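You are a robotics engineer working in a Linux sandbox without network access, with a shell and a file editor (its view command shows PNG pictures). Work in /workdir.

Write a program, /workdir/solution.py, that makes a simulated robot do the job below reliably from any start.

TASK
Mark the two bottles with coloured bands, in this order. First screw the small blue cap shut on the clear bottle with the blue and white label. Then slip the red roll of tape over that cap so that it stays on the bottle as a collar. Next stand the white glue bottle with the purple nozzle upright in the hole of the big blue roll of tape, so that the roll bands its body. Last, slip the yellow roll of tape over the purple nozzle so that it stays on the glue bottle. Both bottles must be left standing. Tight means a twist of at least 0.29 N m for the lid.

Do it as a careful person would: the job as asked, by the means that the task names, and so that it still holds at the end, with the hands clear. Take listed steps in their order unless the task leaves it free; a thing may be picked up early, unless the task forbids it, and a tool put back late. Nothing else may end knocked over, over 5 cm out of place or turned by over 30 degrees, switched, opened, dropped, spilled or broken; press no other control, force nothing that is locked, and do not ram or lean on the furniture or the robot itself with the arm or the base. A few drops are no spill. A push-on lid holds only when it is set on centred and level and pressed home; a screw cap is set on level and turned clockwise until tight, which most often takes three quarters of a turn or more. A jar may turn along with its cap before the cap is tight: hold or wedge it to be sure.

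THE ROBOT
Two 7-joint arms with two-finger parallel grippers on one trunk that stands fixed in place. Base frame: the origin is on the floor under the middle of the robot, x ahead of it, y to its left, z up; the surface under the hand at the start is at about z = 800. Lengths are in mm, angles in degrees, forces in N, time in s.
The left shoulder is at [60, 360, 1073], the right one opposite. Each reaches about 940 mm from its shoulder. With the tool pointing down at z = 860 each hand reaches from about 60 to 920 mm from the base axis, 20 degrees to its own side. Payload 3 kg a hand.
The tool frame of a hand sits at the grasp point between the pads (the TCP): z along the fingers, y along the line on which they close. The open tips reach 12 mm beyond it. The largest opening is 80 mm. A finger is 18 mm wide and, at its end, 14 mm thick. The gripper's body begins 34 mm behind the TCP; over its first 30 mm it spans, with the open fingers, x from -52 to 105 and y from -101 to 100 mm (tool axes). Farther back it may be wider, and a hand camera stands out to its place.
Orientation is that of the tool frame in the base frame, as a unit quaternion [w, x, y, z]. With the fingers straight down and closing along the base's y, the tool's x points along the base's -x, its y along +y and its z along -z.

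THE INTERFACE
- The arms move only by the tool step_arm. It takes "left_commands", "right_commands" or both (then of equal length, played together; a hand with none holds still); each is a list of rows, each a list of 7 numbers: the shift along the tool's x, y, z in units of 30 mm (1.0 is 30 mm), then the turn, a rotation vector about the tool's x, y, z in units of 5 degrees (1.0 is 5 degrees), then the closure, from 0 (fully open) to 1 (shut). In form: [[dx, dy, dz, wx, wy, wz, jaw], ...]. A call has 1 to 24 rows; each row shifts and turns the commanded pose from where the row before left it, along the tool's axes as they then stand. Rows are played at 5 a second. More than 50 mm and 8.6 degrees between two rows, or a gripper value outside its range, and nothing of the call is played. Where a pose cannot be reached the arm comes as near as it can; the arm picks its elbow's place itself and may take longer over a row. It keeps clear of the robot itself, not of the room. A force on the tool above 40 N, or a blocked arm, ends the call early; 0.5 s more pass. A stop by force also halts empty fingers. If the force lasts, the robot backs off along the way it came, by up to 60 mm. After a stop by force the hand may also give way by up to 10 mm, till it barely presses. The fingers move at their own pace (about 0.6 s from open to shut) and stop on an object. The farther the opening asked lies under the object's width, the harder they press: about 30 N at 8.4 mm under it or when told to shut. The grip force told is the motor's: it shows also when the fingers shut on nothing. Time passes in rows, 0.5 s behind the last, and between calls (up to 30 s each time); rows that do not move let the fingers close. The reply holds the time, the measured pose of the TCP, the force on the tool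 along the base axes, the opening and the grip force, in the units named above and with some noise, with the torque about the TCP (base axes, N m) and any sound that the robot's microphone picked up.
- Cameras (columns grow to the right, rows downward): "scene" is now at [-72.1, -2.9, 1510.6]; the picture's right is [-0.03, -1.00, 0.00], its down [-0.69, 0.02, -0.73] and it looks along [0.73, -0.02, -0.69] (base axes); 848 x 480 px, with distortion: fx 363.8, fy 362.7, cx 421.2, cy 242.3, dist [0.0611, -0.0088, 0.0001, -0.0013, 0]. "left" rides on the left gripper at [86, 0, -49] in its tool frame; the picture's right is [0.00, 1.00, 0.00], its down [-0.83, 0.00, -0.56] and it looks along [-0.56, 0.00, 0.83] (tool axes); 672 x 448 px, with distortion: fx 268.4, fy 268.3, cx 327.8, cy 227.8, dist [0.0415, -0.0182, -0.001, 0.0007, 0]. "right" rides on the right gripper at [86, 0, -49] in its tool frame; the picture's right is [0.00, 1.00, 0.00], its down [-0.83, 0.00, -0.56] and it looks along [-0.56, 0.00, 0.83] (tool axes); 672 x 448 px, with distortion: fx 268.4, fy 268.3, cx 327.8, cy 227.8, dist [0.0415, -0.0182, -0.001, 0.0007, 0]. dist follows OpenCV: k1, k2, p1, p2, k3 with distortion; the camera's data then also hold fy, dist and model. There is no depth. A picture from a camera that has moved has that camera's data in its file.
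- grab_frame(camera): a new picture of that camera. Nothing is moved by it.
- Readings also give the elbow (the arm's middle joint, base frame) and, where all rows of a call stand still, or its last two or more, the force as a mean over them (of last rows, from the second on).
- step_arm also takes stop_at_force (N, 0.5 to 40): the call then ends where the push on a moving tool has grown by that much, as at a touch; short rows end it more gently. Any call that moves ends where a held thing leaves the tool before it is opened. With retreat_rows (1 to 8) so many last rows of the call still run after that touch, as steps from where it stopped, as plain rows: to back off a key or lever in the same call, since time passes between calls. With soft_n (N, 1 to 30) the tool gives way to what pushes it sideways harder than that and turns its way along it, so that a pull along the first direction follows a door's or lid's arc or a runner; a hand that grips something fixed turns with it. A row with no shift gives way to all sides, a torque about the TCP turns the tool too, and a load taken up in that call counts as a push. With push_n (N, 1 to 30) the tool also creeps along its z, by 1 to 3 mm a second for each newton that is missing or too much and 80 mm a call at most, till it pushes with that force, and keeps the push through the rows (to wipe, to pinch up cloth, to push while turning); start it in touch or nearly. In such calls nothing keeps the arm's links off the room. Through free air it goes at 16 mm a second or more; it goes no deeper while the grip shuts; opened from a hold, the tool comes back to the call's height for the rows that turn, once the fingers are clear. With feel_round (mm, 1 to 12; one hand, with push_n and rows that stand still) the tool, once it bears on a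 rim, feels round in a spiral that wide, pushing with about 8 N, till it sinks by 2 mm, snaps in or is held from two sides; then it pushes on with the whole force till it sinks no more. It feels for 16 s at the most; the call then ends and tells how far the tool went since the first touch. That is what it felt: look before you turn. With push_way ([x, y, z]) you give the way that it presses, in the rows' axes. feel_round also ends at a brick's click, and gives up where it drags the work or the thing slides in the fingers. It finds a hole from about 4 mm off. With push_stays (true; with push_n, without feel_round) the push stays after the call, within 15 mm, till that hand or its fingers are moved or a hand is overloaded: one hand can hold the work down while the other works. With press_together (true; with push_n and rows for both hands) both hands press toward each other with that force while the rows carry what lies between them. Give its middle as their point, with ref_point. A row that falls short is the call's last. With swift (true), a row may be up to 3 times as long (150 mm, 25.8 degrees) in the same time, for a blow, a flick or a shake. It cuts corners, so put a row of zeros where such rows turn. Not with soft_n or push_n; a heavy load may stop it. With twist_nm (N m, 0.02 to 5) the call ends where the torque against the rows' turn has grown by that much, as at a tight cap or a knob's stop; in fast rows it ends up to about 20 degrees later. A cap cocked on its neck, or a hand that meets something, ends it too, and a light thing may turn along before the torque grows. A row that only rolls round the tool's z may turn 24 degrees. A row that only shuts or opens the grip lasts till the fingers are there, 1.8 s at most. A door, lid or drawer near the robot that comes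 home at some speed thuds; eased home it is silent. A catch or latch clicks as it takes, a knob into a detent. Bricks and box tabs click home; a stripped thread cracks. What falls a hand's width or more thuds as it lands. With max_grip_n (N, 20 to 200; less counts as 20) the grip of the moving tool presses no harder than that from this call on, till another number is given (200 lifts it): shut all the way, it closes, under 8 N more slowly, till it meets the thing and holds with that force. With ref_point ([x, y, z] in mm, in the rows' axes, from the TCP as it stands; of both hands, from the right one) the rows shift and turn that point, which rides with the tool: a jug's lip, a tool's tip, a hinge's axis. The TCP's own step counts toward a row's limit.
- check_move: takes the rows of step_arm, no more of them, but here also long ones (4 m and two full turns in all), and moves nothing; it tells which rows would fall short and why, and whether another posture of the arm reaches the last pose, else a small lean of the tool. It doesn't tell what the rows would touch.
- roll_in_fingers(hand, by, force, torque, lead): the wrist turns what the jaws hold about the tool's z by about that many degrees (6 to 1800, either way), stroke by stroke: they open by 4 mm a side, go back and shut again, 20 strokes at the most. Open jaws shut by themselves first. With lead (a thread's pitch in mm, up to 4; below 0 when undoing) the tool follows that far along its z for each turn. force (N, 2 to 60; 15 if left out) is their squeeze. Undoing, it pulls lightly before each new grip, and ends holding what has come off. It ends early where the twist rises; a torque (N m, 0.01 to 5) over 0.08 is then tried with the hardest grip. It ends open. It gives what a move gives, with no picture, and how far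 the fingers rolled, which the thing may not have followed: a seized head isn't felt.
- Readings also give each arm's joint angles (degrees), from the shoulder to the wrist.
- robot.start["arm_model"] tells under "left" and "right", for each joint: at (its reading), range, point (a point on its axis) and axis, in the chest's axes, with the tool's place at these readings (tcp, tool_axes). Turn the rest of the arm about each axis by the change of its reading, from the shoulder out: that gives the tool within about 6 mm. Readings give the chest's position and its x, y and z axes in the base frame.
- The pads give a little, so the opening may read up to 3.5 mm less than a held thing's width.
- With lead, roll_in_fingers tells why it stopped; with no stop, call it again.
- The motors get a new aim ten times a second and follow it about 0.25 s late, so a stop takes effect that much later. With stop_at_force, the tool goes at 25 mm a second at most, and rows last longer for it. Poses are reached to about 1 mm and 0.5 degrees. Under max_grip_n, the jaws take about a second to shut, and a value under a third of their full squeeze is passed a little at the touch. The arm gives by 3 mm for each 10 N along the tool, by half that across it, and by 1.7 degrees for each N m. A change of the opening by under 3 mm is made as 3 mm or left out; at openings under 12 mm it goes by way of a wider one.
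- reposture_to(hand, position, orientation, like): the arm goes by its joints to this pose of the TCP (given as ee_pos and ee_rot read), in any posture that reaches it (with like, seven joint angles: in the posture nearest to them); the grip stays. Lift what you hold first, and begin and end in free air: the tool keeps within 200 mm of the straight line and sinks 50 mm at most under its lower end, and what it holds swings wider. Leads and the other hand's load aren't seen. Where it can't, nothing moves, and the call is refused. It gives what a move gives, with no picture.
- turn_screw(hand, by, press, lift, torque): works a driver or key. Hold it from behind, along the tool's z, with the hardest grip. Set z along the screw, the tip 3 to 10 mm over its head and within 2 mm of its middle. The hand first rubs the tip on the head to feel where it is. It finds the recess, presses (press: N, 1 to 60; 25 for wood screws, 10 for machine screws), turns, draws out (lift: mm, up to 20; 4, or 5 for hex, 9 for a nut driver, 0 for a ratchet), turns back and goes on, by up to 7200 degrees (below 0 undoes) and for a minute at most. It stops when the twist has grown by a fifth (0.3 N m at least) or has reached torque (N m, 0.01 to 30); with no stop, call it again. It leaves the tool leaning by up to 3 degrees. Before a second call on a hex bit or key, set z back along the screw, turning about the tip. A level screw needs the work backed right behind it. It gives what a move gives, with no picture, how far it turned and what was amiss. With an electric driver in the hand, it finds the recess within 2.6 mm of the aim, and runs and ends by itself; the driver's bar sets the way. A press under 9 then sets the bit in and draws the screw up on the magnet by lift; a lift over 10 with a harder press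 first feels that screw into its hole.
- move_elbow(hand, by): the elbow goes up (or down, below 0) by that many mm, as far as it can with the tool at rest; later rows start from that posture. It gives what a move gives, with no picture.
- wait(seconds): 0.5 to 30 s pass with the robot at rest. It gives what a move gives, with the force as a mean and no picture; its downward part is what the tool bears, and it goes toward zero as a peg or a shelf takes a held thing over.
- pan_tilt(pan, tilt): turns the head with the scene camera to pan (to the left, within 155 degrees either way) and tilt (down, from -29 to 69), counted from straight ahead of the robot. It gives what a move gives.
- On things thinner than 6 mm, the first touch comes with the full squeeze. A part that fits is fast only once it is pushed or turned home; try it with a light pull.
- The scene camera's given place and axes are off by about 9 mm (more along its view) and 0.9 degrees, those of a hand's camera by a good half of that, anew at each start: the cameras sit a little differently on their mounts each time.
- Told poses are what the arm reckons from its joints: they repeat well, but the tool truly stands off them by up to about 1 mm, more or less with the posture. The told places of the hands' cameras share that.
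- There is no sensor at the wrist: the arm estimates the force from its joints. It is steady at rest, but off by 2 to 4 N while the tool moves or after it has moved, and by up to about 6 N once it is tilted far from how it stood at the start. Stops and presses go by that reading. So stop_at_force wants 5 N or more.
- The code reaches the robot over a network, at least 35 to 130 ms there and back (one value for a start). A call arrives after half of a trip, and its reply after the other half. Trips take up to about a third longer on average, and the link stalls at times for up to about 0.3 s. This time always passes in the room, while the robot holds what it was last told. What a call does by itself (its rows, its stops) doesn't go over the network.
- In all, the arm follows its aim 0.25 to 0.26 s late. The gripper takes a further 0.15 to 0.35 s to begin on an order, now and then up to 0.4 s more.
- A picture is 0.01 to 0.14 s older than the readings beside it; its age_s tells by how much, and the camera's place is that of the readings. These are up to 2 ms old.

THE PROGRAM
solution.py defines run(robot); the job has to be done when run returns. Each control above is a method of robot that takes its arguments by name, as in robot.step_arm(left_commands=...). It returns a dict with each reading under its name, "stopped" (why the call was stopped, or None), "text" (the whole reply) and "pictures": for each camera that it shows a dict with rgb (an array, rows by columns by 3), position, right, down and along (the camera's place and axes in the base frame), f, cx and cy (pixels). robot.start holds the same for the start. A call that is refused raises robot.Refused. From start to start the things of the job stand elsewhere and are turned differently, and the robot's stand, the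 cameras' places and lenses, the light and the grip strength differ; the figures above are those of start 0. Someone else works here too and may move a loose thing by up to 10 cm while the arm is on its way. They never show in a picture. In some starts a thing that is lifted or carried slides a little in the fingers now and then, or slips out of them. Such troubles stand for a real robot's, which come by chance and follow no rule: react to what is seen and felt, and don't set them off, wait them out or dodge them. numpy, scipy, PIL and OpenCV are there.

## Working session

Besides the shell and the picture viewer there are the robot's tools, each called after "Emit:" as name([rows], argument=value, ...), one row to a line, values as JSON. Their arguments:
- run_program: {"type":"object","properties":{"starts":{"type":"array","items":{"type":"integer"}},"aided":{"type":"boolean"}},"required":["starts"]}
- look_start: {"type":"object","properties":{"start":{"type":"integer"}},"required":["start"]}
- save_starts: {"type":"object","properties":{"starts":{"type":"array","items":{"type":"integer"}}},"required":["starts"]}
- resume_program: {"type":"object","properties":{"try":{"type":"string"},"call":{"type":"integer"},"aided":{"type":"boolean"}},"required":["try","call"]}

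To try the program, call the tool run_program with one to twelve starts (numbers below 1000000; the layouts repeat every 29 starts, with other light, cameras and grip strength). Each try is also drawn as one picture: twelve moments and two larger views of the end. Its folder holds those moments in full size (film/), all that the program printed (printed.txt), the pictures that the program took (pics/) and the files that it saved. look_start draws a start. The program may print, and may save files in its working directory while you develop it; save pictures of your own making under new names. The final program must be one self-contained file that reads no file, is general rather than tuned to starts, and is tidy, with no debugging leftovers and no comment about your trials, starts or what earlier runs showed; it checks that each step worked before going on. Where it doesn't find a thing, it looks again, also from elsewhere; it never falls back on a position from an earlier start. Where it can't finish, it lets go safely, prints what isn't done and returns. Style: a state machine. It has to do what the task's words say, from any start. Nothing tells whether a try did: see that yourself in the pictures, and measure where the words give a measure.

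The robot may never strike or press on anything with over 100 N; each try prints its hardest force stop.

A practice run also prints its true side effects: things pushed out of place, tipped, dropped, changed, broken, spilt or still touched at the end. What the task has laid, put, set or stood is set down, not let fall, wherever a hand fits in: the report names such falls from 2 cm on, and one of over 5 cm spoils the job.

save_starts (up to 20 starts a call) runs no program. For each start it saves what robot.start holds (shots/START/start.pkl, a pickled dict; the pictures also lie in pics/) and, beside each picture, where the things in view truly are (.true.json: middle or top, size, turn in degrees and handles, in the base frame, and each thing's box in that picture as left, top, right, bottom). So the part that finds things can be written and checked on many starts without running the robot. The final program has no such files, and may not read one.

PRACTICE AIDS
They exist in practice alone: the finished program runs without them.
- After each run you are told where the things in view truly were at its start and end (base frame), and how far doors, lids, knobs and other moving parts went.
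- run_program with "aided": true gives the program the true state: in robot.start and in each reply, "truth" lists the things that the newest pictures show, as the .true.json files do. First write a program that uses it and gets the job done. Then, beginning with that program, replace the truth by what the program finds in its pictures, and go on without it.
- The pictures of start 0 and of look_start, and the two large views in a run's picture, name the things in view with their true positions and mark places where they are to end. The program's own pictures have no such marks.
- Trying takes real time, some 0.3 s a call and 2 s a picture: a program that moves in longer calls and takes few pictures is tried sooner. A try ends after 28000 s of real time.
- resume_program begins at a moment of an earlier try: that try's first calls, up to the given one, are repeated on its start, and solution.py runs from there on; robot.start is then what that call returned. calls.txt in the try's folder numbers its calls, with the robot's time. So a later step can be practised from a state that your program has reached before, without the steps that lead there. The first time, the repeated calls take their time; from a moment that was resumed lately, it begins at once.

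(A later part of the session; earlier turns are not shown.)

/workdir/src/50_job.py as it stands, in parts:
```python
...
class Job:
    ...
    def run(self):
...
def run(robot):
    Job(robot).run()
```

```bash
cd /workdir && for s in 8 6; do echo == $s; cut -c1-170 runs/017_start$s/log.txt | grep -v "^    {'" | awk '!/found/ || !seen[$0]++' | head -$((s==8?150:75)); done
```

```text
== 8
#0 t=0 SURVEY
    found {'cap': (5, 3.19), 'neck': (5, 2.52), 'red': (6, 4.98), 'yellow': (5, 3.67), 'big': (11, 8.41), 'glue': (6, 3.35)}
    placed set()
#27 t=46 FETCH
    plan cap None ('left', '([769.9 200.3 816. ] yaw 75 lean -45)')
    #32 find cap off 0.8 worth 0.90 err [ 0.4 -0.3]
    #34 find cap off 0.4 worth 0.99 err [ 0.2 -0.6]
    #38 held cap seen-guess [ 0.6  0.3 -1.2] tilt 0.2 grip 0.1 w 54.0
    #40 held cap seen-guess [-0.1 -0.5  0.2] tilt 0.7 grip 36.9 w 26.6
#40 t=78 PLACE
      #41 HELD cap true-believed [ 0.1  0.3 -0.1] tilt 0 w 26.6
    #42 held cap seen-guess [ 0.4 -0.6 -0.2] tilt 0.9 grip 37.2 w 26.6
    #42 find bottle off 2.0 worth 0.76 err [ 0.1 -1.4]
    #44 held cap seen-guess [-1.9 -0.2  4.9] tilt 0.3 grip 37.5 w 26.6
    #44 SLID, lean now -44.2
#44 t=84 PLACE
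      #45 HELD cap true-believed [ 0.7  2.1 -6.6] tilt 1 w 26.6
    #46 held cap seen-guess [ 2.3  0.1 -6. ] tilt 0.7 grip 36.3 w 26.6
    #46 SLID, lean now -44.4
#46 t=86 PLACE
      #47 HELD cap true-believed [ 0.3 -0.1 -0.2] tilt 1 w 26.6
    #48 held cap seen-guess [ 0.  -0.1  0.1] tilt 0.4 grip 36.9 w 26.6
    #48 find bottle off 0.4 worth 0.76 err [-0.3 -1.2]
    #50 held cap seen-guess [-2.2  0.5  4.9] tilt 0.6 grip 37.3 w 26.6
    #50 SLID, lean now -43.6
#50 t=90 PLACE
      #51 HELD cap true-believed [ 0.8  2.2 -4.2] tilt 0 w 26.6
    #52 held cap seen-guess [ 2.3 -0.5 -4.7] tilt 1.1 grip 37.0 w 26.6
    #52 SLID, lean now -44.0
#52 t=93 PLACE
      #53 HELD cap true-believed [-0.2 -0.3  0.4] tilt 0 w 26.6
    #54 held cap seen-guess [ 0.1  0.1 -0.4] tilt 0.3 grip 36.7 w 26.6
    #54 find bottle off 0.2 worth 0.73 err [-0.2 -1.1]
      #55 HELD cap true-believed [-0.  -0.1 -2.1] tilt 2 w 26.6
    #56 held cap seen-guess [-0.1  0.3 -1.3] tilt 0.8 grip 37.1 w 26.6
    #56 find bottle none
      #58 stop at [734.3, 135.5, 967.0] 
      #60 stop at [734.3, 136.7, 957.4] 
    threaded to ([734.8 136.9 957.1] yaw 45 lean -44)
#63 t=109 VERIFY
#65 t=111 HOLD
    plan ('right', '([734.8 135.9 893. ] yaw 90 lean 75)', '([734.8 135.9 951. ] yaw -60 lean 0)', 60)
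    #71 find bottle off 2.8 worth 0.83 err [-0.3 -2.6]
#74 t=131 TURN
    #77 find bottle off 2.1 worth 1.00 err [ 0.2 -0.6]
    #87 stroke 60 twist -0.008 rel 345.0
    #95 stroke 60 twist 0.030 rel 286.0
    #102 stroke 60 twist 0.002 rel 226.0
      #108 stop at [733.3, 135.2, 949.9] stopped in row 19 (left hand): the torque grew by the amount asked; the commanded pose is now the measured one
    #117 stroke 61 twist 0.506 rel 167.0
#123 t=227 FETCH
    plan red None ('left', '([798.9 437.4 816. ] yaw -30 lean 0)')
    #126 find red off 0.4 worth 0.97 err [-0.3 -0. ]
    #128 find red off 0.4 worth 0.93 err [0.1 0.2]
    #133 held red seen-guess [0.1 0.1 0.5] tilt 0.1 grip 0.0 w 79.9
    #135 held red seen-guess [ 0.  -0.1 -0.2] tilt 0.1 grip 36.4 w 61.2
#135 t=241 PLACE
      #136 HELD red true-believed [   0.9   28.8 -139.9] tilt 0 w 0.0
      #136 stop at [799.3, 437.0, 955.5] stopped in row 7 (left hand): the held thing left the tool; the commanded pose is now the measured one
PLACE: the left hand did not arrive: stopped in row 7 (left hand): the held thing left the tool; the commanded pose is now the measured one
#136 t=243 RECOVER
#139 t=250 SURVEY
    found {'cap': (2, 0.19), 'capped': (8, 5.08), 'red': (5, 4.26), 'yellow': (4, 3.69), 'big': (12, 8.59), 'glue': (6, 3.03)}
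    placed {'cap'}
#165 t=287 FETCH
    plan red None ('left', '([799.1 466.7 816. ] yaw -30 lean 0)')
    #170 find red off 0.4 worth 0.96 err [-0.6  0.5]
    #172 find red off 0.2 worth 0.97 err [-0.4  0.6]
    #176 held red seen-guess [-0.   0.1  0.3] tilt 0.1 grip 0.0 w 79.9
    #178 held red seen-guess [-0.2 -0.1  0. ] tilt 0.1 grip 37.1 w 61.2
#178 t=313 PLACE
      #179 HELD red true-believed [   3.9   33.2 -204.9] tilt 0 w 0.0
      #179 stop at [790.0, 374.8, 1020.4] stopped in row 15 (left hand): the held thing left the tool; the commanded pose is now the measured one
PLACE: the left hand did not arrive: stopped in row 15 (left hand): the held thing left the tool; the commanded pose is now the measured one
#179 t=317 RECOVER
#182 t=323 SURVEY
    found {'cap': (2, 0.2), 'capped': (8, 5.47), 'red': (5, 4.41), 'yellow': (4, 3.58), 'big': (12, 8.72), 'glue': (6, 2.98)}
    placed {'cap'}
#208 t=360 FETCH
    plan red None ('left', '([793.3 408.2 816. ] yaw -30 lean 0)')
    #213 find red off 0.1 worth 0.98 err [-0.8  0.1]
    #215 find red off 0.4 worth 0.94 err [-0.4  0.2]
    #220 held red seen-guess [-0.3  0.   0.3] tilt 0.1 grip 0.0 w 79.6
    #222 held red seen-guess [-0.2 -0.1  0.1] tilt 0.1 grip 36.7 w 59.4
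#222 t=385 PLACE
      #223 HELD red true-believed [0.6 0.1 0.4] tilt 0 w 59.4
    #225 held red seen-guess [ 0.5  0.4 -0.3] tilt 0.2 grip 37.3 w 59.4
    #225 find bottle off 0.4 worth 0.76 err [-0.5  0. ]
    #227 held red seen-guess [ 0.3  0.5 -0.1] tilt 0.2 grip 37.3 w 59.4
    #227 find bottle none
      #229 stop at [733.8, 135.8, 936.7] 
#231 t=402 VERIFY
#233 t=404 FETCH
    plan glue None ('right', '([ 852.1 -201.   947. ] yaw 45 lean 45)')
    #238 find glue off 1.5 worth 0.67 err [-1.2 -1.3]
    #240 find glue off 0.5 worth 0.65 err [-1.7 -1.4]
    #246 held glue seen-guess [-4.1 -0.3 -3. ] tilt 1.5 grip 0.1 w 56.2
    #248 held glue seen-guess [-1.2  0.7 -0.5] tilt 2.5 grip 36.5 w 29.2
#248 t=424 PLACE
      #249 HELD glue true-believed [ 1.7  1.5 -0.1] tilt 0 w 29.2
    #250 held glue seen-guess [-1.3  0.2 -0. ] tilt 2.9 grip 36.9 w 29.2
    #250 find big none
PLACE: the big blue roll is not in sight
#250 t=428 RECOVER
#250 t=428 PLACE
      #251 HELD glue true-believed [  6.9   6.5 -21.4] tilt 0 w 11.5
      #251 stop at [837.9, -180.2, 969.1] stopped in row 19 (right hand): the held thing left the tool; the commanded pose is now the measured one
PLACE: the right hand did not arrive: stopped in row 19 (right hand): the held thing left the tool; the commanded pose is now the measured one
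#251 t=433 RECOVER
#251 t=433 PLACE
PLACE: the right hand did not arrive: it fell short
#252 t=434 RECOVER
#252 t=434 PLACE
      #253 HELD glue true-believed [  8.    8.9 -19.4] tilt 0 w 11.2
PLACE: the right hand did not arrive: it fell short
#253 t=436 RECOVER
#253 t=436 PLACE
      #254 HELD glue true-believed [  9.5  11.  -17.8] tilt 0 w 10.8
      #254 stop at [854.3, -205.7, 965.5] stopped in row 4 (right hand): the force on the tool passed its limit at 42 N (the readings are from after the stop); the comman
PLACE: the right hand did not arrive: stopped in row 4 (right hand): the force on the tool passed its limit at 42 N (the readings are from after the stop); the commanded 
#254 t=437 RECOVER
#254 t=437 PLACE
PLACE: the right hand did not arrive: it fell short
#255 t=439 RECOVER
#255 t=439 PLACE
      #256 HELD glue true-believed [ 11.    9.9 -17.7] tilt 0 w 10.4
PLACE: the right hand did not arrive: it fell short
#256 t=440 RECOVER
#256 t=440 PLACE
      #257 HELD glue true-believed [ 57.7 104.5 -57.5] tilt 90 w 0.0
      #257 stop at [849.1, -199.3, 938.2] stopped in row 4 (right hand): the held thing left the tool; the commanded pose is now the measured one
PLACE: the right hand did not arrive: stopped in row 4 (right hand): the held thing left the tool; the commanded pose is now the measured one
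#257 t=441 RECOVER
#260 t=449 SURVEY
    found {'cap': (1, 0.16), 'capped': (5, 0.73), 'collared': (7, 4.08), 'yellow': (4, 2.19), 'big': (11, 7.97)}
SURVEY: the glue bottle is not to be seen
#286 t=486 RECOVER
#288 t=498 GIVE_UP
Not done: putting the glue bottle in its place, putting the yellow roll in its place
END 11 498.5 288 {'cap', 'red'} True
== 6
#0 t=0 SURVEY
    found {'cap': (7, 4.99), 'neck': (5, 3.0), 'red': (7, 6.95), 'yellow': (6, 4.61), 'big': (11, 8.97), 'glue': (8, 4.35)}
    placed set()
#27 t=48 FETCH
    plan cap None ('left', '([670.2 250.2 816. ] yaw -90 lean 15)')
    #32 find cap off 0.7 worth 1.00 err [-0.4 -0.1]
    #34 find cap off 0.9 worth 1.00 err [ 0.5 -0.1]
    #38 held cap seen-guess [ 1.6  0.2 -0.4] tilt 0.0 grip 0.0 w 53.9
    #40 held cap seen-guess [ 0.2  0.6 -0. ] tilt 0.3 grip 26.5 w 26.6
#40 t=82 PLACE
      #41 HELD cap true-believed [-1.1 -0.3  0.5] tilt 0 w 26.6
    #42 held cap seen-guess [-0.1 -0.3  0.1] tilt 0.4 grip 25.6 w 26.6
    #42 find bottle off 1.4 worth 0.61 err [ 0.8 -0.5]
    #44 held cap seen-guess [ 0.6 -0.3 -0.2] tilt 0.3 grip 26.3 w 26.6
    #44 find bottle none
      #46 stop at [654.6, 140.0, 954.7] 
    threaded to ([654.8 139.7 953.5] yaw -150 lean 15)
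#49 t=103 VERIFY
#51 t=104 HOLD
    plan ('left', '([655.8 140.5 893. ] yaw -60 lean 75)', '([655.8 140.5 951. ] yaw 150 lean 0)', 60)
    #56 find bottle off 1.3 worth 0.68 err [-0.   0.6]
#58 t=120 TURN
    #61 find bottle off 1.6 worth 1.00 err [-0.8  2. ]
    #71 stroke 60 twist 0.010 rel 46.0
    #80 stroke 60 twist 0.026 rel 346.0
      #86 stop at [654.5, 140.8, 950.5] stopped in row 16 (right hand): the torque grew by the amount asked; the commanded pose is now the measured one
    #95 stroke 55 twist 0.457 rel 294.0
#101 t=201 FETCH
    plan red None ('left', '([728.1 333.2 816. ] yaw -30 lean 0)')
    #104 find red off 1.1 worth 0.98 err [-0.1  0.2]
    #106 find red off 0.1 worth 0.99 err [-0.   0.3]
    #112 held red seen-guess [0.  0.2 0.5] tilt 0.1 grip 0.0 w 77.7
    #114 held red seen-guess [-0.1  0.1  0. ] tilt 0.0 grip 26.0 w 60.3
#114 t=216 PLACE
      #115 HELD red true-believed [   0.8   11.1 -203.4] tilt 0 w 10.3
      #115 stop at [725.8, 321.1, 1019.5] stopped in row 11 (left hand): the held thing left the tool; the commanded pose is now the measured one
PLACE: the left hand did not arrive: stopped in row 11 (left hand): the held thing left the tool; the commanded pose is now the measured one
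#115 t=219 RECOVER
#115 t=219 PLACE
      #116 HELD red true-believed [ -1.    0.2 -11.3] tilt 0 w 0.0
      #117 HELD red true-believed [-0.4 -0.4  4.9] tilt 0 w 0.0
      #117 stop at [728.0, 332.6, 812.2] 
      #119 TRUE red [728. 333. 809.] -> [727. 332. 856.] tilt 0
#119 t=233 VERIFY
      #120 TRUE red [727. 332. 856.] -> [ 720.  337. 1031.] tilt 0
VERIFY: the red roll is not in its place
#121 t=235 RECOVER
      #122 TRUE red [ 719.  337. 1030.] -> [ 710.  338. 1126.] tilt 0
      #123 TRUE red [ 710.  338. 1126.] -> [ 449.  420. 1195.] tilt 0
#123 t=240 SURVEY
      #124 TRUE red [ 449.  420. 1195.] -> [ 599.  328. 1125.] tilt 15
      #126 TRUE red [ 599.  328. 1126.] -> [ 690.  470. 1046.] tilt 9
      #128 TRUE red [ 690.  470. 1046.] -> [ 770.  259. 1025.] tilt 0
      #130 TRUE red [ 770.  259. 1025.] -> [ 701.   90. 1036.] tilt 0
      #132 TRUE red [ 701.   90. 1035.] -> [ 658.   59. 1075.] tilt 10
      #134 TRUE red [ 659.   59. 1075.] -> [ 700.  129. 1025.] tilt 0
      #136 TRUE red [ 700.  129. 1025.] -> [ 671.  141. 1126.] tilt 0
      #137 TRUE red [ 671.  141. 1126.] -> [ 450.  420. 1196.] tilt 0
    found {'cap': (1, 0.22), 'capped': (7, 4.02), 'yellow': (6, 4.62), 'big': (11, 7.8), 'glue': (8, 5.41)}
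SURVEY: the red roll is not to be seen
#149 t=279 RECOVER
#151 t=292 SURVEY
      #152 TRUE red [ 450.  420. 1195.] -> [ 563.  560. 1117.] tilt 25
      #154 TRUE red [ 562.  560. 1117.] -> [ 740.  538. 1086.] tilt 10
      #156 TRUE red [ 740.  539. 1086.] -> [ 740.  340. 1115.] tilt 15
      #158 TRUE red [ 740.  340. 1115.] -> [ 719.  199. 1125.] tilt 10
      #160 TRUE red [ 720.  199. 1126.] -> [ 680.   20. 1105.] tilt 0
      #162 TRUE red [ 680.   20. 1106.] -> [ 562.   59. 1126.] tilt 30
      #164 TRUE red [ 562.   59. 1126.] -> [ 449.  420. 1195.] tilt 0
    found {'cap': (1, 0.29), 'capped': (7, 4.93), 'yellow': (4, 3.6), 'big': (8, 6.46), 'glue': (6, 4.77)}
SURVEY: the red roll is not to be seen
#176 t=337 RECOVER
#177 t=344 SURVEY
      #178 TRUE red [ 450.  420. 1195.] -> [ 599.  330. 1125.] tilt 15
      #180 TRUE red [ 598.  330. 1125.] -> [ 690.  470. 1045.] tilt 10
```

```bash
cd /workdir && for s in 1 2; do echo == $s; cut -c1-170 runs/017_start$s/log.txt | grep -B7 -A8 "left the tool; " | head -40; done; grep -h stroke runs/017*/log.txt | awk '{printf "%s:%s:%s  ", $3,$5,$7} $5>0.33{print ""}'
```

```text
== 1
      #255 HELD glue true-believed [ 1.4  0.2 -0.5] tilt 0 w 28.8
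    #256 held glue seen-guess [-0.2 -0.2 -0.4] tilt 0.5 grip 30.9 w 28.8
    #256 find big none
PLACE: the big blue roll is not in sight
#256 t=460 RECOVER
#256 t=460 PLACE
      #257 HELD glue true-believed [ -0.6  12.8 -46.1] tilt 0 w 0.0
      #257 stop at [752.7, -122.8, 992.0] stopped in row 13 (right hand): the held thing left the tool; the commanded pose is now the measured one
PLACE: the right hand did not arrive: stopped in row 13 (right hand): the held thing left the tool; the commanded pose is now the measured one
#257 t=464 RECOVER
#260 t=470 SURVEY
    found {'cap': (1, 0.18), 'capped': (4, 0.61), 'collared': (7, 3.48), 'yellow': (4, 2.57), 'big': (10, 7.33), 'glue': (8, 6.47)}
    placed {'red', 'cap'}
    {'bottle': '[-0.3  0.3]', 'glue': '[-0.2  0. ]', 'big': '[ 0.6 -1.2]', 'yellow': '[-0.3 -0.4]', 'red': '[-0.3  0.3]'} [array([ 1.2,  2.8,  2.1,  0.2,  0.2, -0.3]), ar
#286 t=508 FETCH
    plan glue None ('right', '([ 751.8 -109.   947. ] yaw 45 lean 15)')
    #290 find glue off 1.2 worth 0.98 err [-1.2 -0.5]
== 2
    plan red None ('left', '([670.1 425.2 816. ] yaw -30 lean 15)')
    #164 find red off 0.3 worth 1.00 err [ 0.  -0.5]
    #166 find red off 0.3 worth 0.97 err [ 0.2 -0.3]
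    #172 held red seen-guess [-0.4  0.2  0.4] tilt 0.1 grip 0.0 w 79.7
    #174 held red seen-guess [ 0.  -0.1  0. ] tilt 0.1 grip 32.2 w 61.0
#174 t=298 PLACE
      #175 HELD red true-believed [  -3.3  -10.4 -129.9] tilt 0 w 0.0
      #175 stop at [670.1, 425.0, 945.4] stopped in row 7 (left hand): the held thing left the tool; the commanded pose is now the measured one
PLACE: the left hand did not arrive: stopped in row 7 (left hand): the held thing left the tool; the commanded pose is now the measured one
#175 t=300 RECOVER
#178 t=306 SURVEY
    found {'cap': (1, 0.35), 'capped': (8, 4.72), 'red': (7, 6.7), 'yellow': (4, 3.7), 'big': (10, 6.83), 'glue': (6, 3.7)}
    placed {'cap'}
    {'bottle': '[ 1.1 -0.6]', 'glue': '[0.2 1. ]', 'big': '[ 0.5 -1. ]', 'red': '[ 0.4 -1.1]', 'yellow': '[ 0.6 -0.6]'} [array([ 1.9, -4.3, -4. , -0.5, -0. ,  0.6]), arra
#204 t=344 FETCH
    plan red None ('left', '([667.4 412.9 816. ] yaw -30 lean 15)')
    #209 find red off 0.3 worth 0.99 err [ 0.4 -0.9]
60:-0.005:24.0  34:0.011:350.0  60:0.100:291.0  20:0.366:273.0  
60:0.020:52.0  60:-0.016:352.0  57:0.443:297.0  
60:-0.069:40.0  60:0.010:340.0  60:0.208:281.0  17:0.396:268.0  
60:-0.037:293.0  60:0.011:233.0  60:-0.092:173.0  41:0.493:144.0  
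60:0.022:45.0  60:0.019:345.0  61:0.453:287.0  
60:0.010:46.0  60:0.026:346.0  55:0.457:294.0  
60:-0.008:345.0  60:0.030:286.0  60:0.002:226.0  61:0.506:167.0  
60:0.069:215.0  60:0.018:155.0  36:0.058:119.0  36:0.483:89.0  
```

```bash
cd /workdir && grep -n "find big\|find glue none\|does not show\|plan glue None" runs/017_start{0,1,4,9}/log.txt | cut -c1-130 | head -50; ls runs/017_start0/pics | head -8;  ls runs/017_start0/pics | wc -l; cat dev/mont.py dev/cam.py
```

```text
runs/017_start0/log.txt:64:    #177 does not show red
runs/017_start0/log.txt:83:    plan glue None ('left', '([754.6 -85.8 947. ] yaw -60 lean 45)')
runs/017_start0/log.txt:99:    #226 find big none
runs/017_start0/log.txt:111:    plan glue None ('left', '([755.1 -87.8 947. ] yaw -60 lean 45)')
runs/017_start0/log.txt:119:    #276 find big none
runs/017_start0/log.txt:131:    plan glue None ('left', '([754.6 -88.7 947. ] yaw -60 lean 45)')
runs/017_start0/log.txt:147:    #329 find big none
runs/017_start0/log.txt:159:    plan glue None ('left', '([753.9 -89.8 947. ] yaw -60 lean 45)')
runs/017_start0/log.txt:167:    #377 find big none
runs/017_start0/log.txt:179:    plan glue None ('left', '([754.7 -90.1 947. ] yaw -60 lean 45)')
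runs/017_start0/log.txt:187:    #425 find big none
runs/017_start0/log.txt:199:    plan glue None ('left', '([752.5 -90.5 947. ] yaw -60 lean 45)')
runs/017_start0/log.txt:207:    #473 find big none
runs/017_start0/log.txt:219:    plan glue None ('left', '([753.1 -91.  947. ] yaw -60 lean 45)')
runs/017_start0/log.txt:221:    #513 find glue none
runs/017_start0/log.txt:229:    plan glue None ('left', '([753.2 -91.1 947. ] yaw -60 lean 45)')
runs/017_start0/log.txt:231:    #548 find glue none
runs/017_start0/log.txt:239:    plan glue None ('left', '([753.5 -91.  947. ] yaw -60 lean 45)')
runs/017_start0/log.txt:241:    #583 find glue none
runs/017_start0/log.txt:249:    plan glue None ('left', '([753.1 -91.1 947. ] yaw -60 lean 45)')
runs/017_start0/log.txt:257:    #628 find big none
runs/017_start0/log.txt:268:    plan glue None ('left', '([753.1 -91.5 947. ] yaw -60 lean 45)')
runs/017_start0/log.txt:270:    #668 find glue none
runs/017_start1/log.txt:34:    #114 does not show red
runs/017_start1/log.txt:53:    plan glue None ('right', '([ 601.9 -207.2  947. ] yaw 45 lean 15)')
runs/017_start1/log.txt:61:    #156 find big none
runs/017_start1/log.txt:73:    plan glue None ('right', '([ 641.9 -206.3  947. ] yaw 45 lean 15)')
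runs/017_start1/log.txt:81:    #205 find big none
runs/017_start1/log.txt:92:    plan glue None ('right', '([ 641.8 -206.4  947. ] yaw 45 lean 15)')
runs/017_start1/log.txt:100:    #256 find big none
runs/017_start1/log.txt:113:    plan glue None ('right', '([ 751.8 -109.   947. ] yaw 45 lean 15)')
runs/017_start1/log.txt:121:    #302 find big none
runs/017_start1/log.txt:133:    plan glue None ('right', '([ 751.2 -108.7  947. ] yaw 45 lean 15)')
runs/017_start1/log.txt:141:    #352 find big off 2.0 worth 0.51 err [-0.5  0.4]
runs/017_start1/log.txt:143:    #354 find big off 0.1 worth 0.60 err [-0.4  0.4]
runs/017_start1/log.txt:147:    #360 does not show big
runs/017_start1/log.txt:165:    #405 find glue none
runs/017_start4/log.txt:36:    #127 does not show red
runs/017_start4/log.txt:55:    plan glue None ('right', '([ 666.7 -293.8  947. ] yaw 30 lean 30)')
runs/017_start4/log.txt:63:    #172 find big off 0.7 worth 0.53 err [-1.  -0.9]
runs/017_start4/log.txt:65:    #174 find big none
runs/017_start4/log.txt:68:    #180 does not show big
runs/017_start9/log.txt:74:    plan glue None ('right', '([ 684.5 -248.1  947. ] yaw 45 lean 15)')
runs/017_start9/log.txt:82:    #201 find big none
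runs/017_start9/log.txt:93:    plan glue None ('right', '([ 684.3 -247.6  947. ] yaw 45 lean 15)')
runs/017_start9/log.txt:101:    #251 find big none
runs/017_start9/log.txt:112:    plan glue None ('right', '([ 685.5 -248.6  947. ] yaw 45 lean 15)')
runs/017_start9/log.txt:120:    #301 find big none
runs/017_start9/log.txt:131:    plan glue None ('right', '([ 685.4 -248.4  947. ] yaw 45 lean 15)')
runs/017_start9/log.txt:139:    #351 find big off 0.8 worth 0.51 err [-0.4  0.6]
000_left.json
000_left.png
000_right.json
000_right.png
000_scene.json
000_scene.png
003_left.json
003_left.png
460
import sys,cv2,numpy as np
# usage: mont.py out cols scale files...
out,cols,sc=sys.argv[1],int(sys.argv[2]),float(sys.argv[3]); fs=sys.argv[4:]
ims=[]
for f in fs:
    im=cv2.imread(f); im=cv2.resize(im,None,fx=sc,fy=sc,interpolation=cv2.INTER_AREA if sc<1 else cv2.INTER_CUBIC)
    cv2.putText(im,'/'.join(f.split('/')[-3:]).replace('/pics',''),(4,14),0,0.45,(0,255,255),1); ims.append(im)
H=max(i.shape[0] for i in ims); W=max(i.shape[1] for i in ims)
rows=(len(ims)+cols-1)//cols
M=np.zeros((H*rows,W*cols,3),np.uint8)
for k,i in enumerate(ims): M[k//cols*H:k//cols*H+i.shape[0],k%cols*W:k%cols*W+i.shape[1]]=i
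cv2.imwrite(out,M)
import numpy as np, cv2, json
def load(path):
    d=json.load(open(path.replace('.png','.json'))); d['rgb']=cv2.imread(path)[:,:,::-1].copy()
    for k in('position','right','down','along','dist'): d[k]=np.array(d[k],float)
    return d
def proj(d,P):
    P=np.atleast_2d(P)-d['position']; x=P@d['right'];y=P@d['down'];z=P@d['along']
    x=x/z;y=y/z;k1,k2,p1,p2,k3=d['dist'];r=x*x+y*y;g=1+k1*r+k2*r*r+k3*r**3
    return np.c_[d['f']*(x*g+2*p1*x*y+p2*(r+2*x*x))+d['cx'],d['fy']*(y*g+p1*(r+2*y*y)+2*p2*x*y)+d['cy']]
def rect(d,o,u,v,ur,vr,s):
    U,V=np.meshgrid(np.arange(*ur,1/s),np.arange(*vr,1/s))
    P=np.array(o,float)+U.reshape(-1,1)*np.array(u)+V.reshape(-1,1)*np.array(v)
    uv=proj(d,P).astype(np.float32).reshape(*U.shape,2)
    return cv2.remap(d['rgb'],uv[...,0],uv[...,1],cv2.INTER_CUBIC)
def grid(im,ur,vr,s,st=10):
    im=im.copy()
    for u in range(int(np.ceil(ur[0]/st)*st),ur[1],st):
        im[::3,int((u-ur[0])*s)]=(0,255,0); cv2.putText(im,str(u),(int((u-ur[0])*s)+2,12),0,.4,(255,255,0))
    for v in range(int(np.ceil(vr[0]/st)*st),vr[1],st):
        im[int((v-vr[0])*s),::3]=(0,255,0); cv2.putText(im,str(v),(0,int((v-vr[0])*s)-2),0,.4,(255,255,0))
    return im
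```

```bash
cd /workdir && python3 dev/mont.py v/a.png 3 0.75 runs/017_start0/pics/226_*.png runs/017_start0/pics/513_*.png runs/017_start1/pics/156_*.png runs/017_start1/pics/360_*.png runs/017_start1/pics/405_*.png runs/017_start9/pics/201_*.png runs/017_start4/pics/180_*.png runs/017_start4/pics/127_*.png runs/017_start8/pics/250_*.png; sed -n 30,40p runs/017_start1/log.txt | cut -c1-150;  sed -n 160,175p runs/017_start1/log.txt | cut -c1-150
```

```text
    plan red None ('left', '([728.3 434.8 816. ] yaw -30 lean 0)')
    #110 find red off 0.5 worth 0.97 err [ 0.8 -1.4]
    #112 find red off 0.2 worth 0.99 err [ 0.7 -1.6]
      #113 TRUE red [728. 436. 809.] -> [683. 498. 809.] tilt 0
    #114 does not show red
#114 t=216 FETCH
    plan red None ('left', '([728.7 434.4 816. ] yaw -30 lean 0)')
    #118 find red off 77.2 worth 1.00 err [ 0.4 -1.1]
#118 t=224 FETCH
    plan red None ('left', '([683.4 496.9 816. ] yaw -15 lean 0)')
    #122 find red off 0.3 worth 0.97 err [ 0.6 -1.2]
#400 t=704 PLACE
      #401 HELD yellow true-believed [ 0.8 -0.4 -0.5] tilt 0 w 60.2
    #403 held yellow seen-guess [-0.7 -0.7  0.4] tilt 0.2 grip 30.5 w 60.2
    #403 find glue off 1.1 worth 0.76 err [0.3 0.2]
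    #405 held yellow seen-guess [-0.9 -0.9  0.4] tilt 0.6 grip 31.0 w 60.2
    #405 find glue none
      #407 stop at [754.5, 56.7, 940.7] 
      #408 TRUE yellow [755.  57. 934.] -> [755.  57. 930.] tilt 3
#409 t=725 VERIFY
#411 t=727 SURVEY
    found {'cap': (2, 0.49), 'capped': (4, 0.58), 'collared': (7, 3.65), 'banded': (7, 2.72), 'big': (6, 0.69), 'glue': (8, 2.93)}
    placed {'glue', 'red', 'yellow', 'cap'}
    {'bottle': '[-0.3  0.2]', 'glue': '[1.1 0. ]', 'big': '[ 0.7 -1.8]', 'red': '[-0.3  0.2]', 'yellow': '[ 1.1 -1. ]'} [array([ 1.2,  2.8,  2.1,  0.2
END 6 772.6 439 {'glue', 'red', 'yellow', 'cap'} True[ WARN:0@0.012] global loadsave.cpp:275 findDecoder imread_('runs/017_start0/pics/226_*.png'): can't open/read file: check file path/integrity
Traceback (most recent call last):
  File "/workdir/dev/mont.py", line 6, in <module>
    im=cv2.imread(f); im=cv2.resize(im,None,fx=sc,fy=sc,interpolation=cv2.INTER_AREA if sc<1 else cv2.INTER_CUBIC)
                         ~~~~~~~~~~^^^^^^^^^^^^^^^^^^^^^^^^^^^^^^^^^^^^^^^^^^^^^^^^^^^^^^^^^^^^^^^^^^^^^^^^^^^^^^^
cv2.error: OpenCV(4.12.0) /io/opencv/modules/imgproc/src/resize.cpp:4208: error: (-215:Assertion failed) !ssize.empty() in function 'resize'
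```

View /workdir/v/a.png

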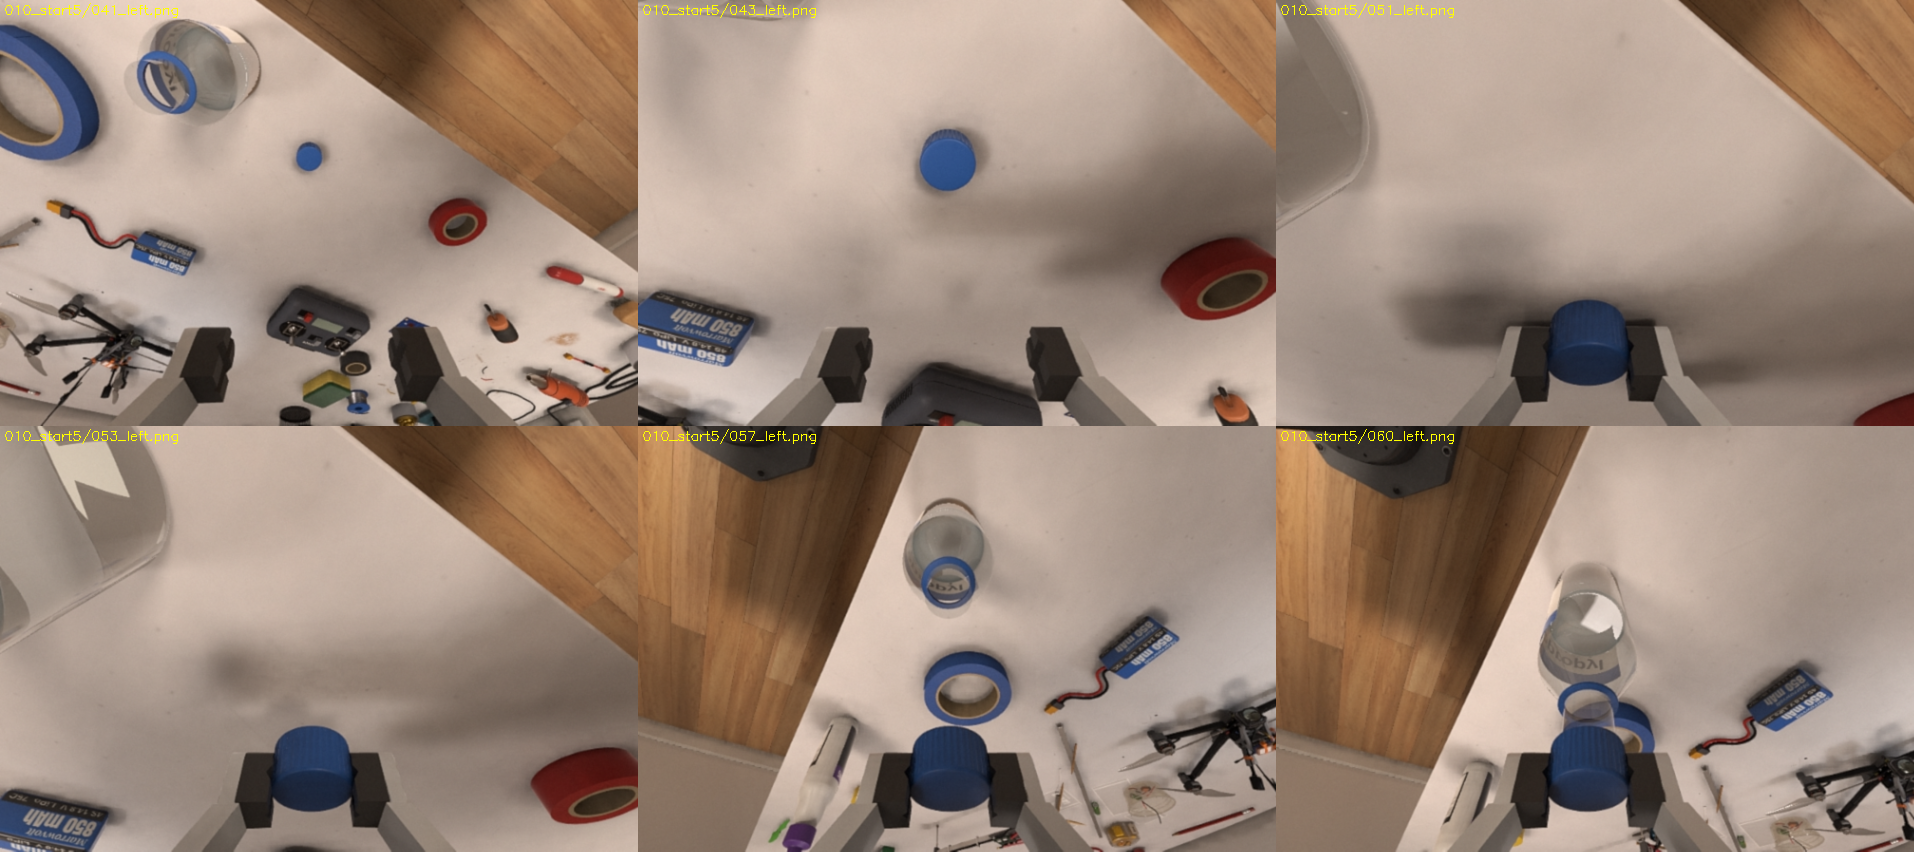

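```bash
cd /workdir && ls runs/017_start0/pics/*.png | sed 's/.*\///' | tr '\n' ' ' | cut -c1-700; echo; sed -n 1,12p runs/017_start0/calls.txt; cat runs/017_start0/pics/003_left.json | head -c 900
```

```text
000_left.png 000_right.png 000_scene.png 003_left.png 006_left.png 008_left.png 011_left.png 013_left.png 016_left.png 022_right.png 024_right.png 027_right.png 029_right.png 032_right.png 034_right.png 041_left.png 043_left.png 046_left.png 048_left.png 050_left.png 053_left.png 055_left.png 065_left.png 071_left.png 073_left.png 075_left.png 080_left.png 082_left.png 089_left.png 096_left.png 104_right.png 185_left.png 187_left.png 189_left.png 192_left.png 194_left.png 201_left.png 205_left.png 208_left.png 210_left.png 214_left.png 219_left.png 221_left.png 223_left.png 227_left.png 229_left.png 233_left.png 235_left.png 241_left.png 246_left.png 248_left.png 250_left.png 254_left.png 25

1 2.7 s reposture_to
2 4.1 s step_arm
3 4.2 s grab_frame
4 6.8 s step_arm
5 6.9 s grab_frame
6 9.9 s step_arm
7 10.0 s grab_frame
8 13.2 s step_arm
9 13.3 s grab_frame
10 15.9 s step_arm
11 16.0 s grab_frame
12 18.4 s step_arm
{"position": [528.6, 331.0, 1200.9], "right": [-0.0032, 1.0, -0.0022], "down": [0.9425, 0.0038, 0.3343], "along": [0.3343, -0.001, -0.9425], "f": 268.4, "cx": 327.8, "cy": 227.8, "fy": 268.3, "dist": [0.0415, -0.0182, -0.001, 0.0007, 0], "model": "radial", "age_s": 0.109}
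```

```bash
cd /workdir && cat >> dev/cam.py <<'E'
import glob as _g, os as _o
def picfile(run, call):
    d=_g.glob(f'/workdir/runs/{run}*')[0]
    calls=[int(l.split()[0]) for l in open(d+'/calls.txt') if 'grab_frame' in l]
    fs=sorted([f for f in _g.glob(d+'/pics/*.png') if not _o.path.basename(f).startswith('000')],key=lambda f:int(_o.path.basename(f).split('_')[0]))
    calls=calls[len(calls)-len(fs):]
    return fs[calls.index(call)]
E
cat > dev/show.py <<'E'
import sys,subprocess; sys.path.insert(0,'/workdir/dev')
from cam import picfile
# usage: show.py cols scale run:call,call ...
fs=[picfile(a.split(':')[0],int(c)) for a in sys.argv[3:] for c in a.split(':')[1].split(',')]
subprocess.run(['python3','/workdir/dev/mont.py','/workdir/v/a.png',sys.argv[1],sys.argv[2],*fs])
E
python3 dev/show.py 3 0.75 017_start0:226,513 017_start1:156,360 017_start9:201,351 017_start4:180 017_start8:250 017_start2:$(grep -m1 "find big" runs/017_start2/log.txt | sed 's/ *#//; s/ .*//')
```

```text
(no output)
```

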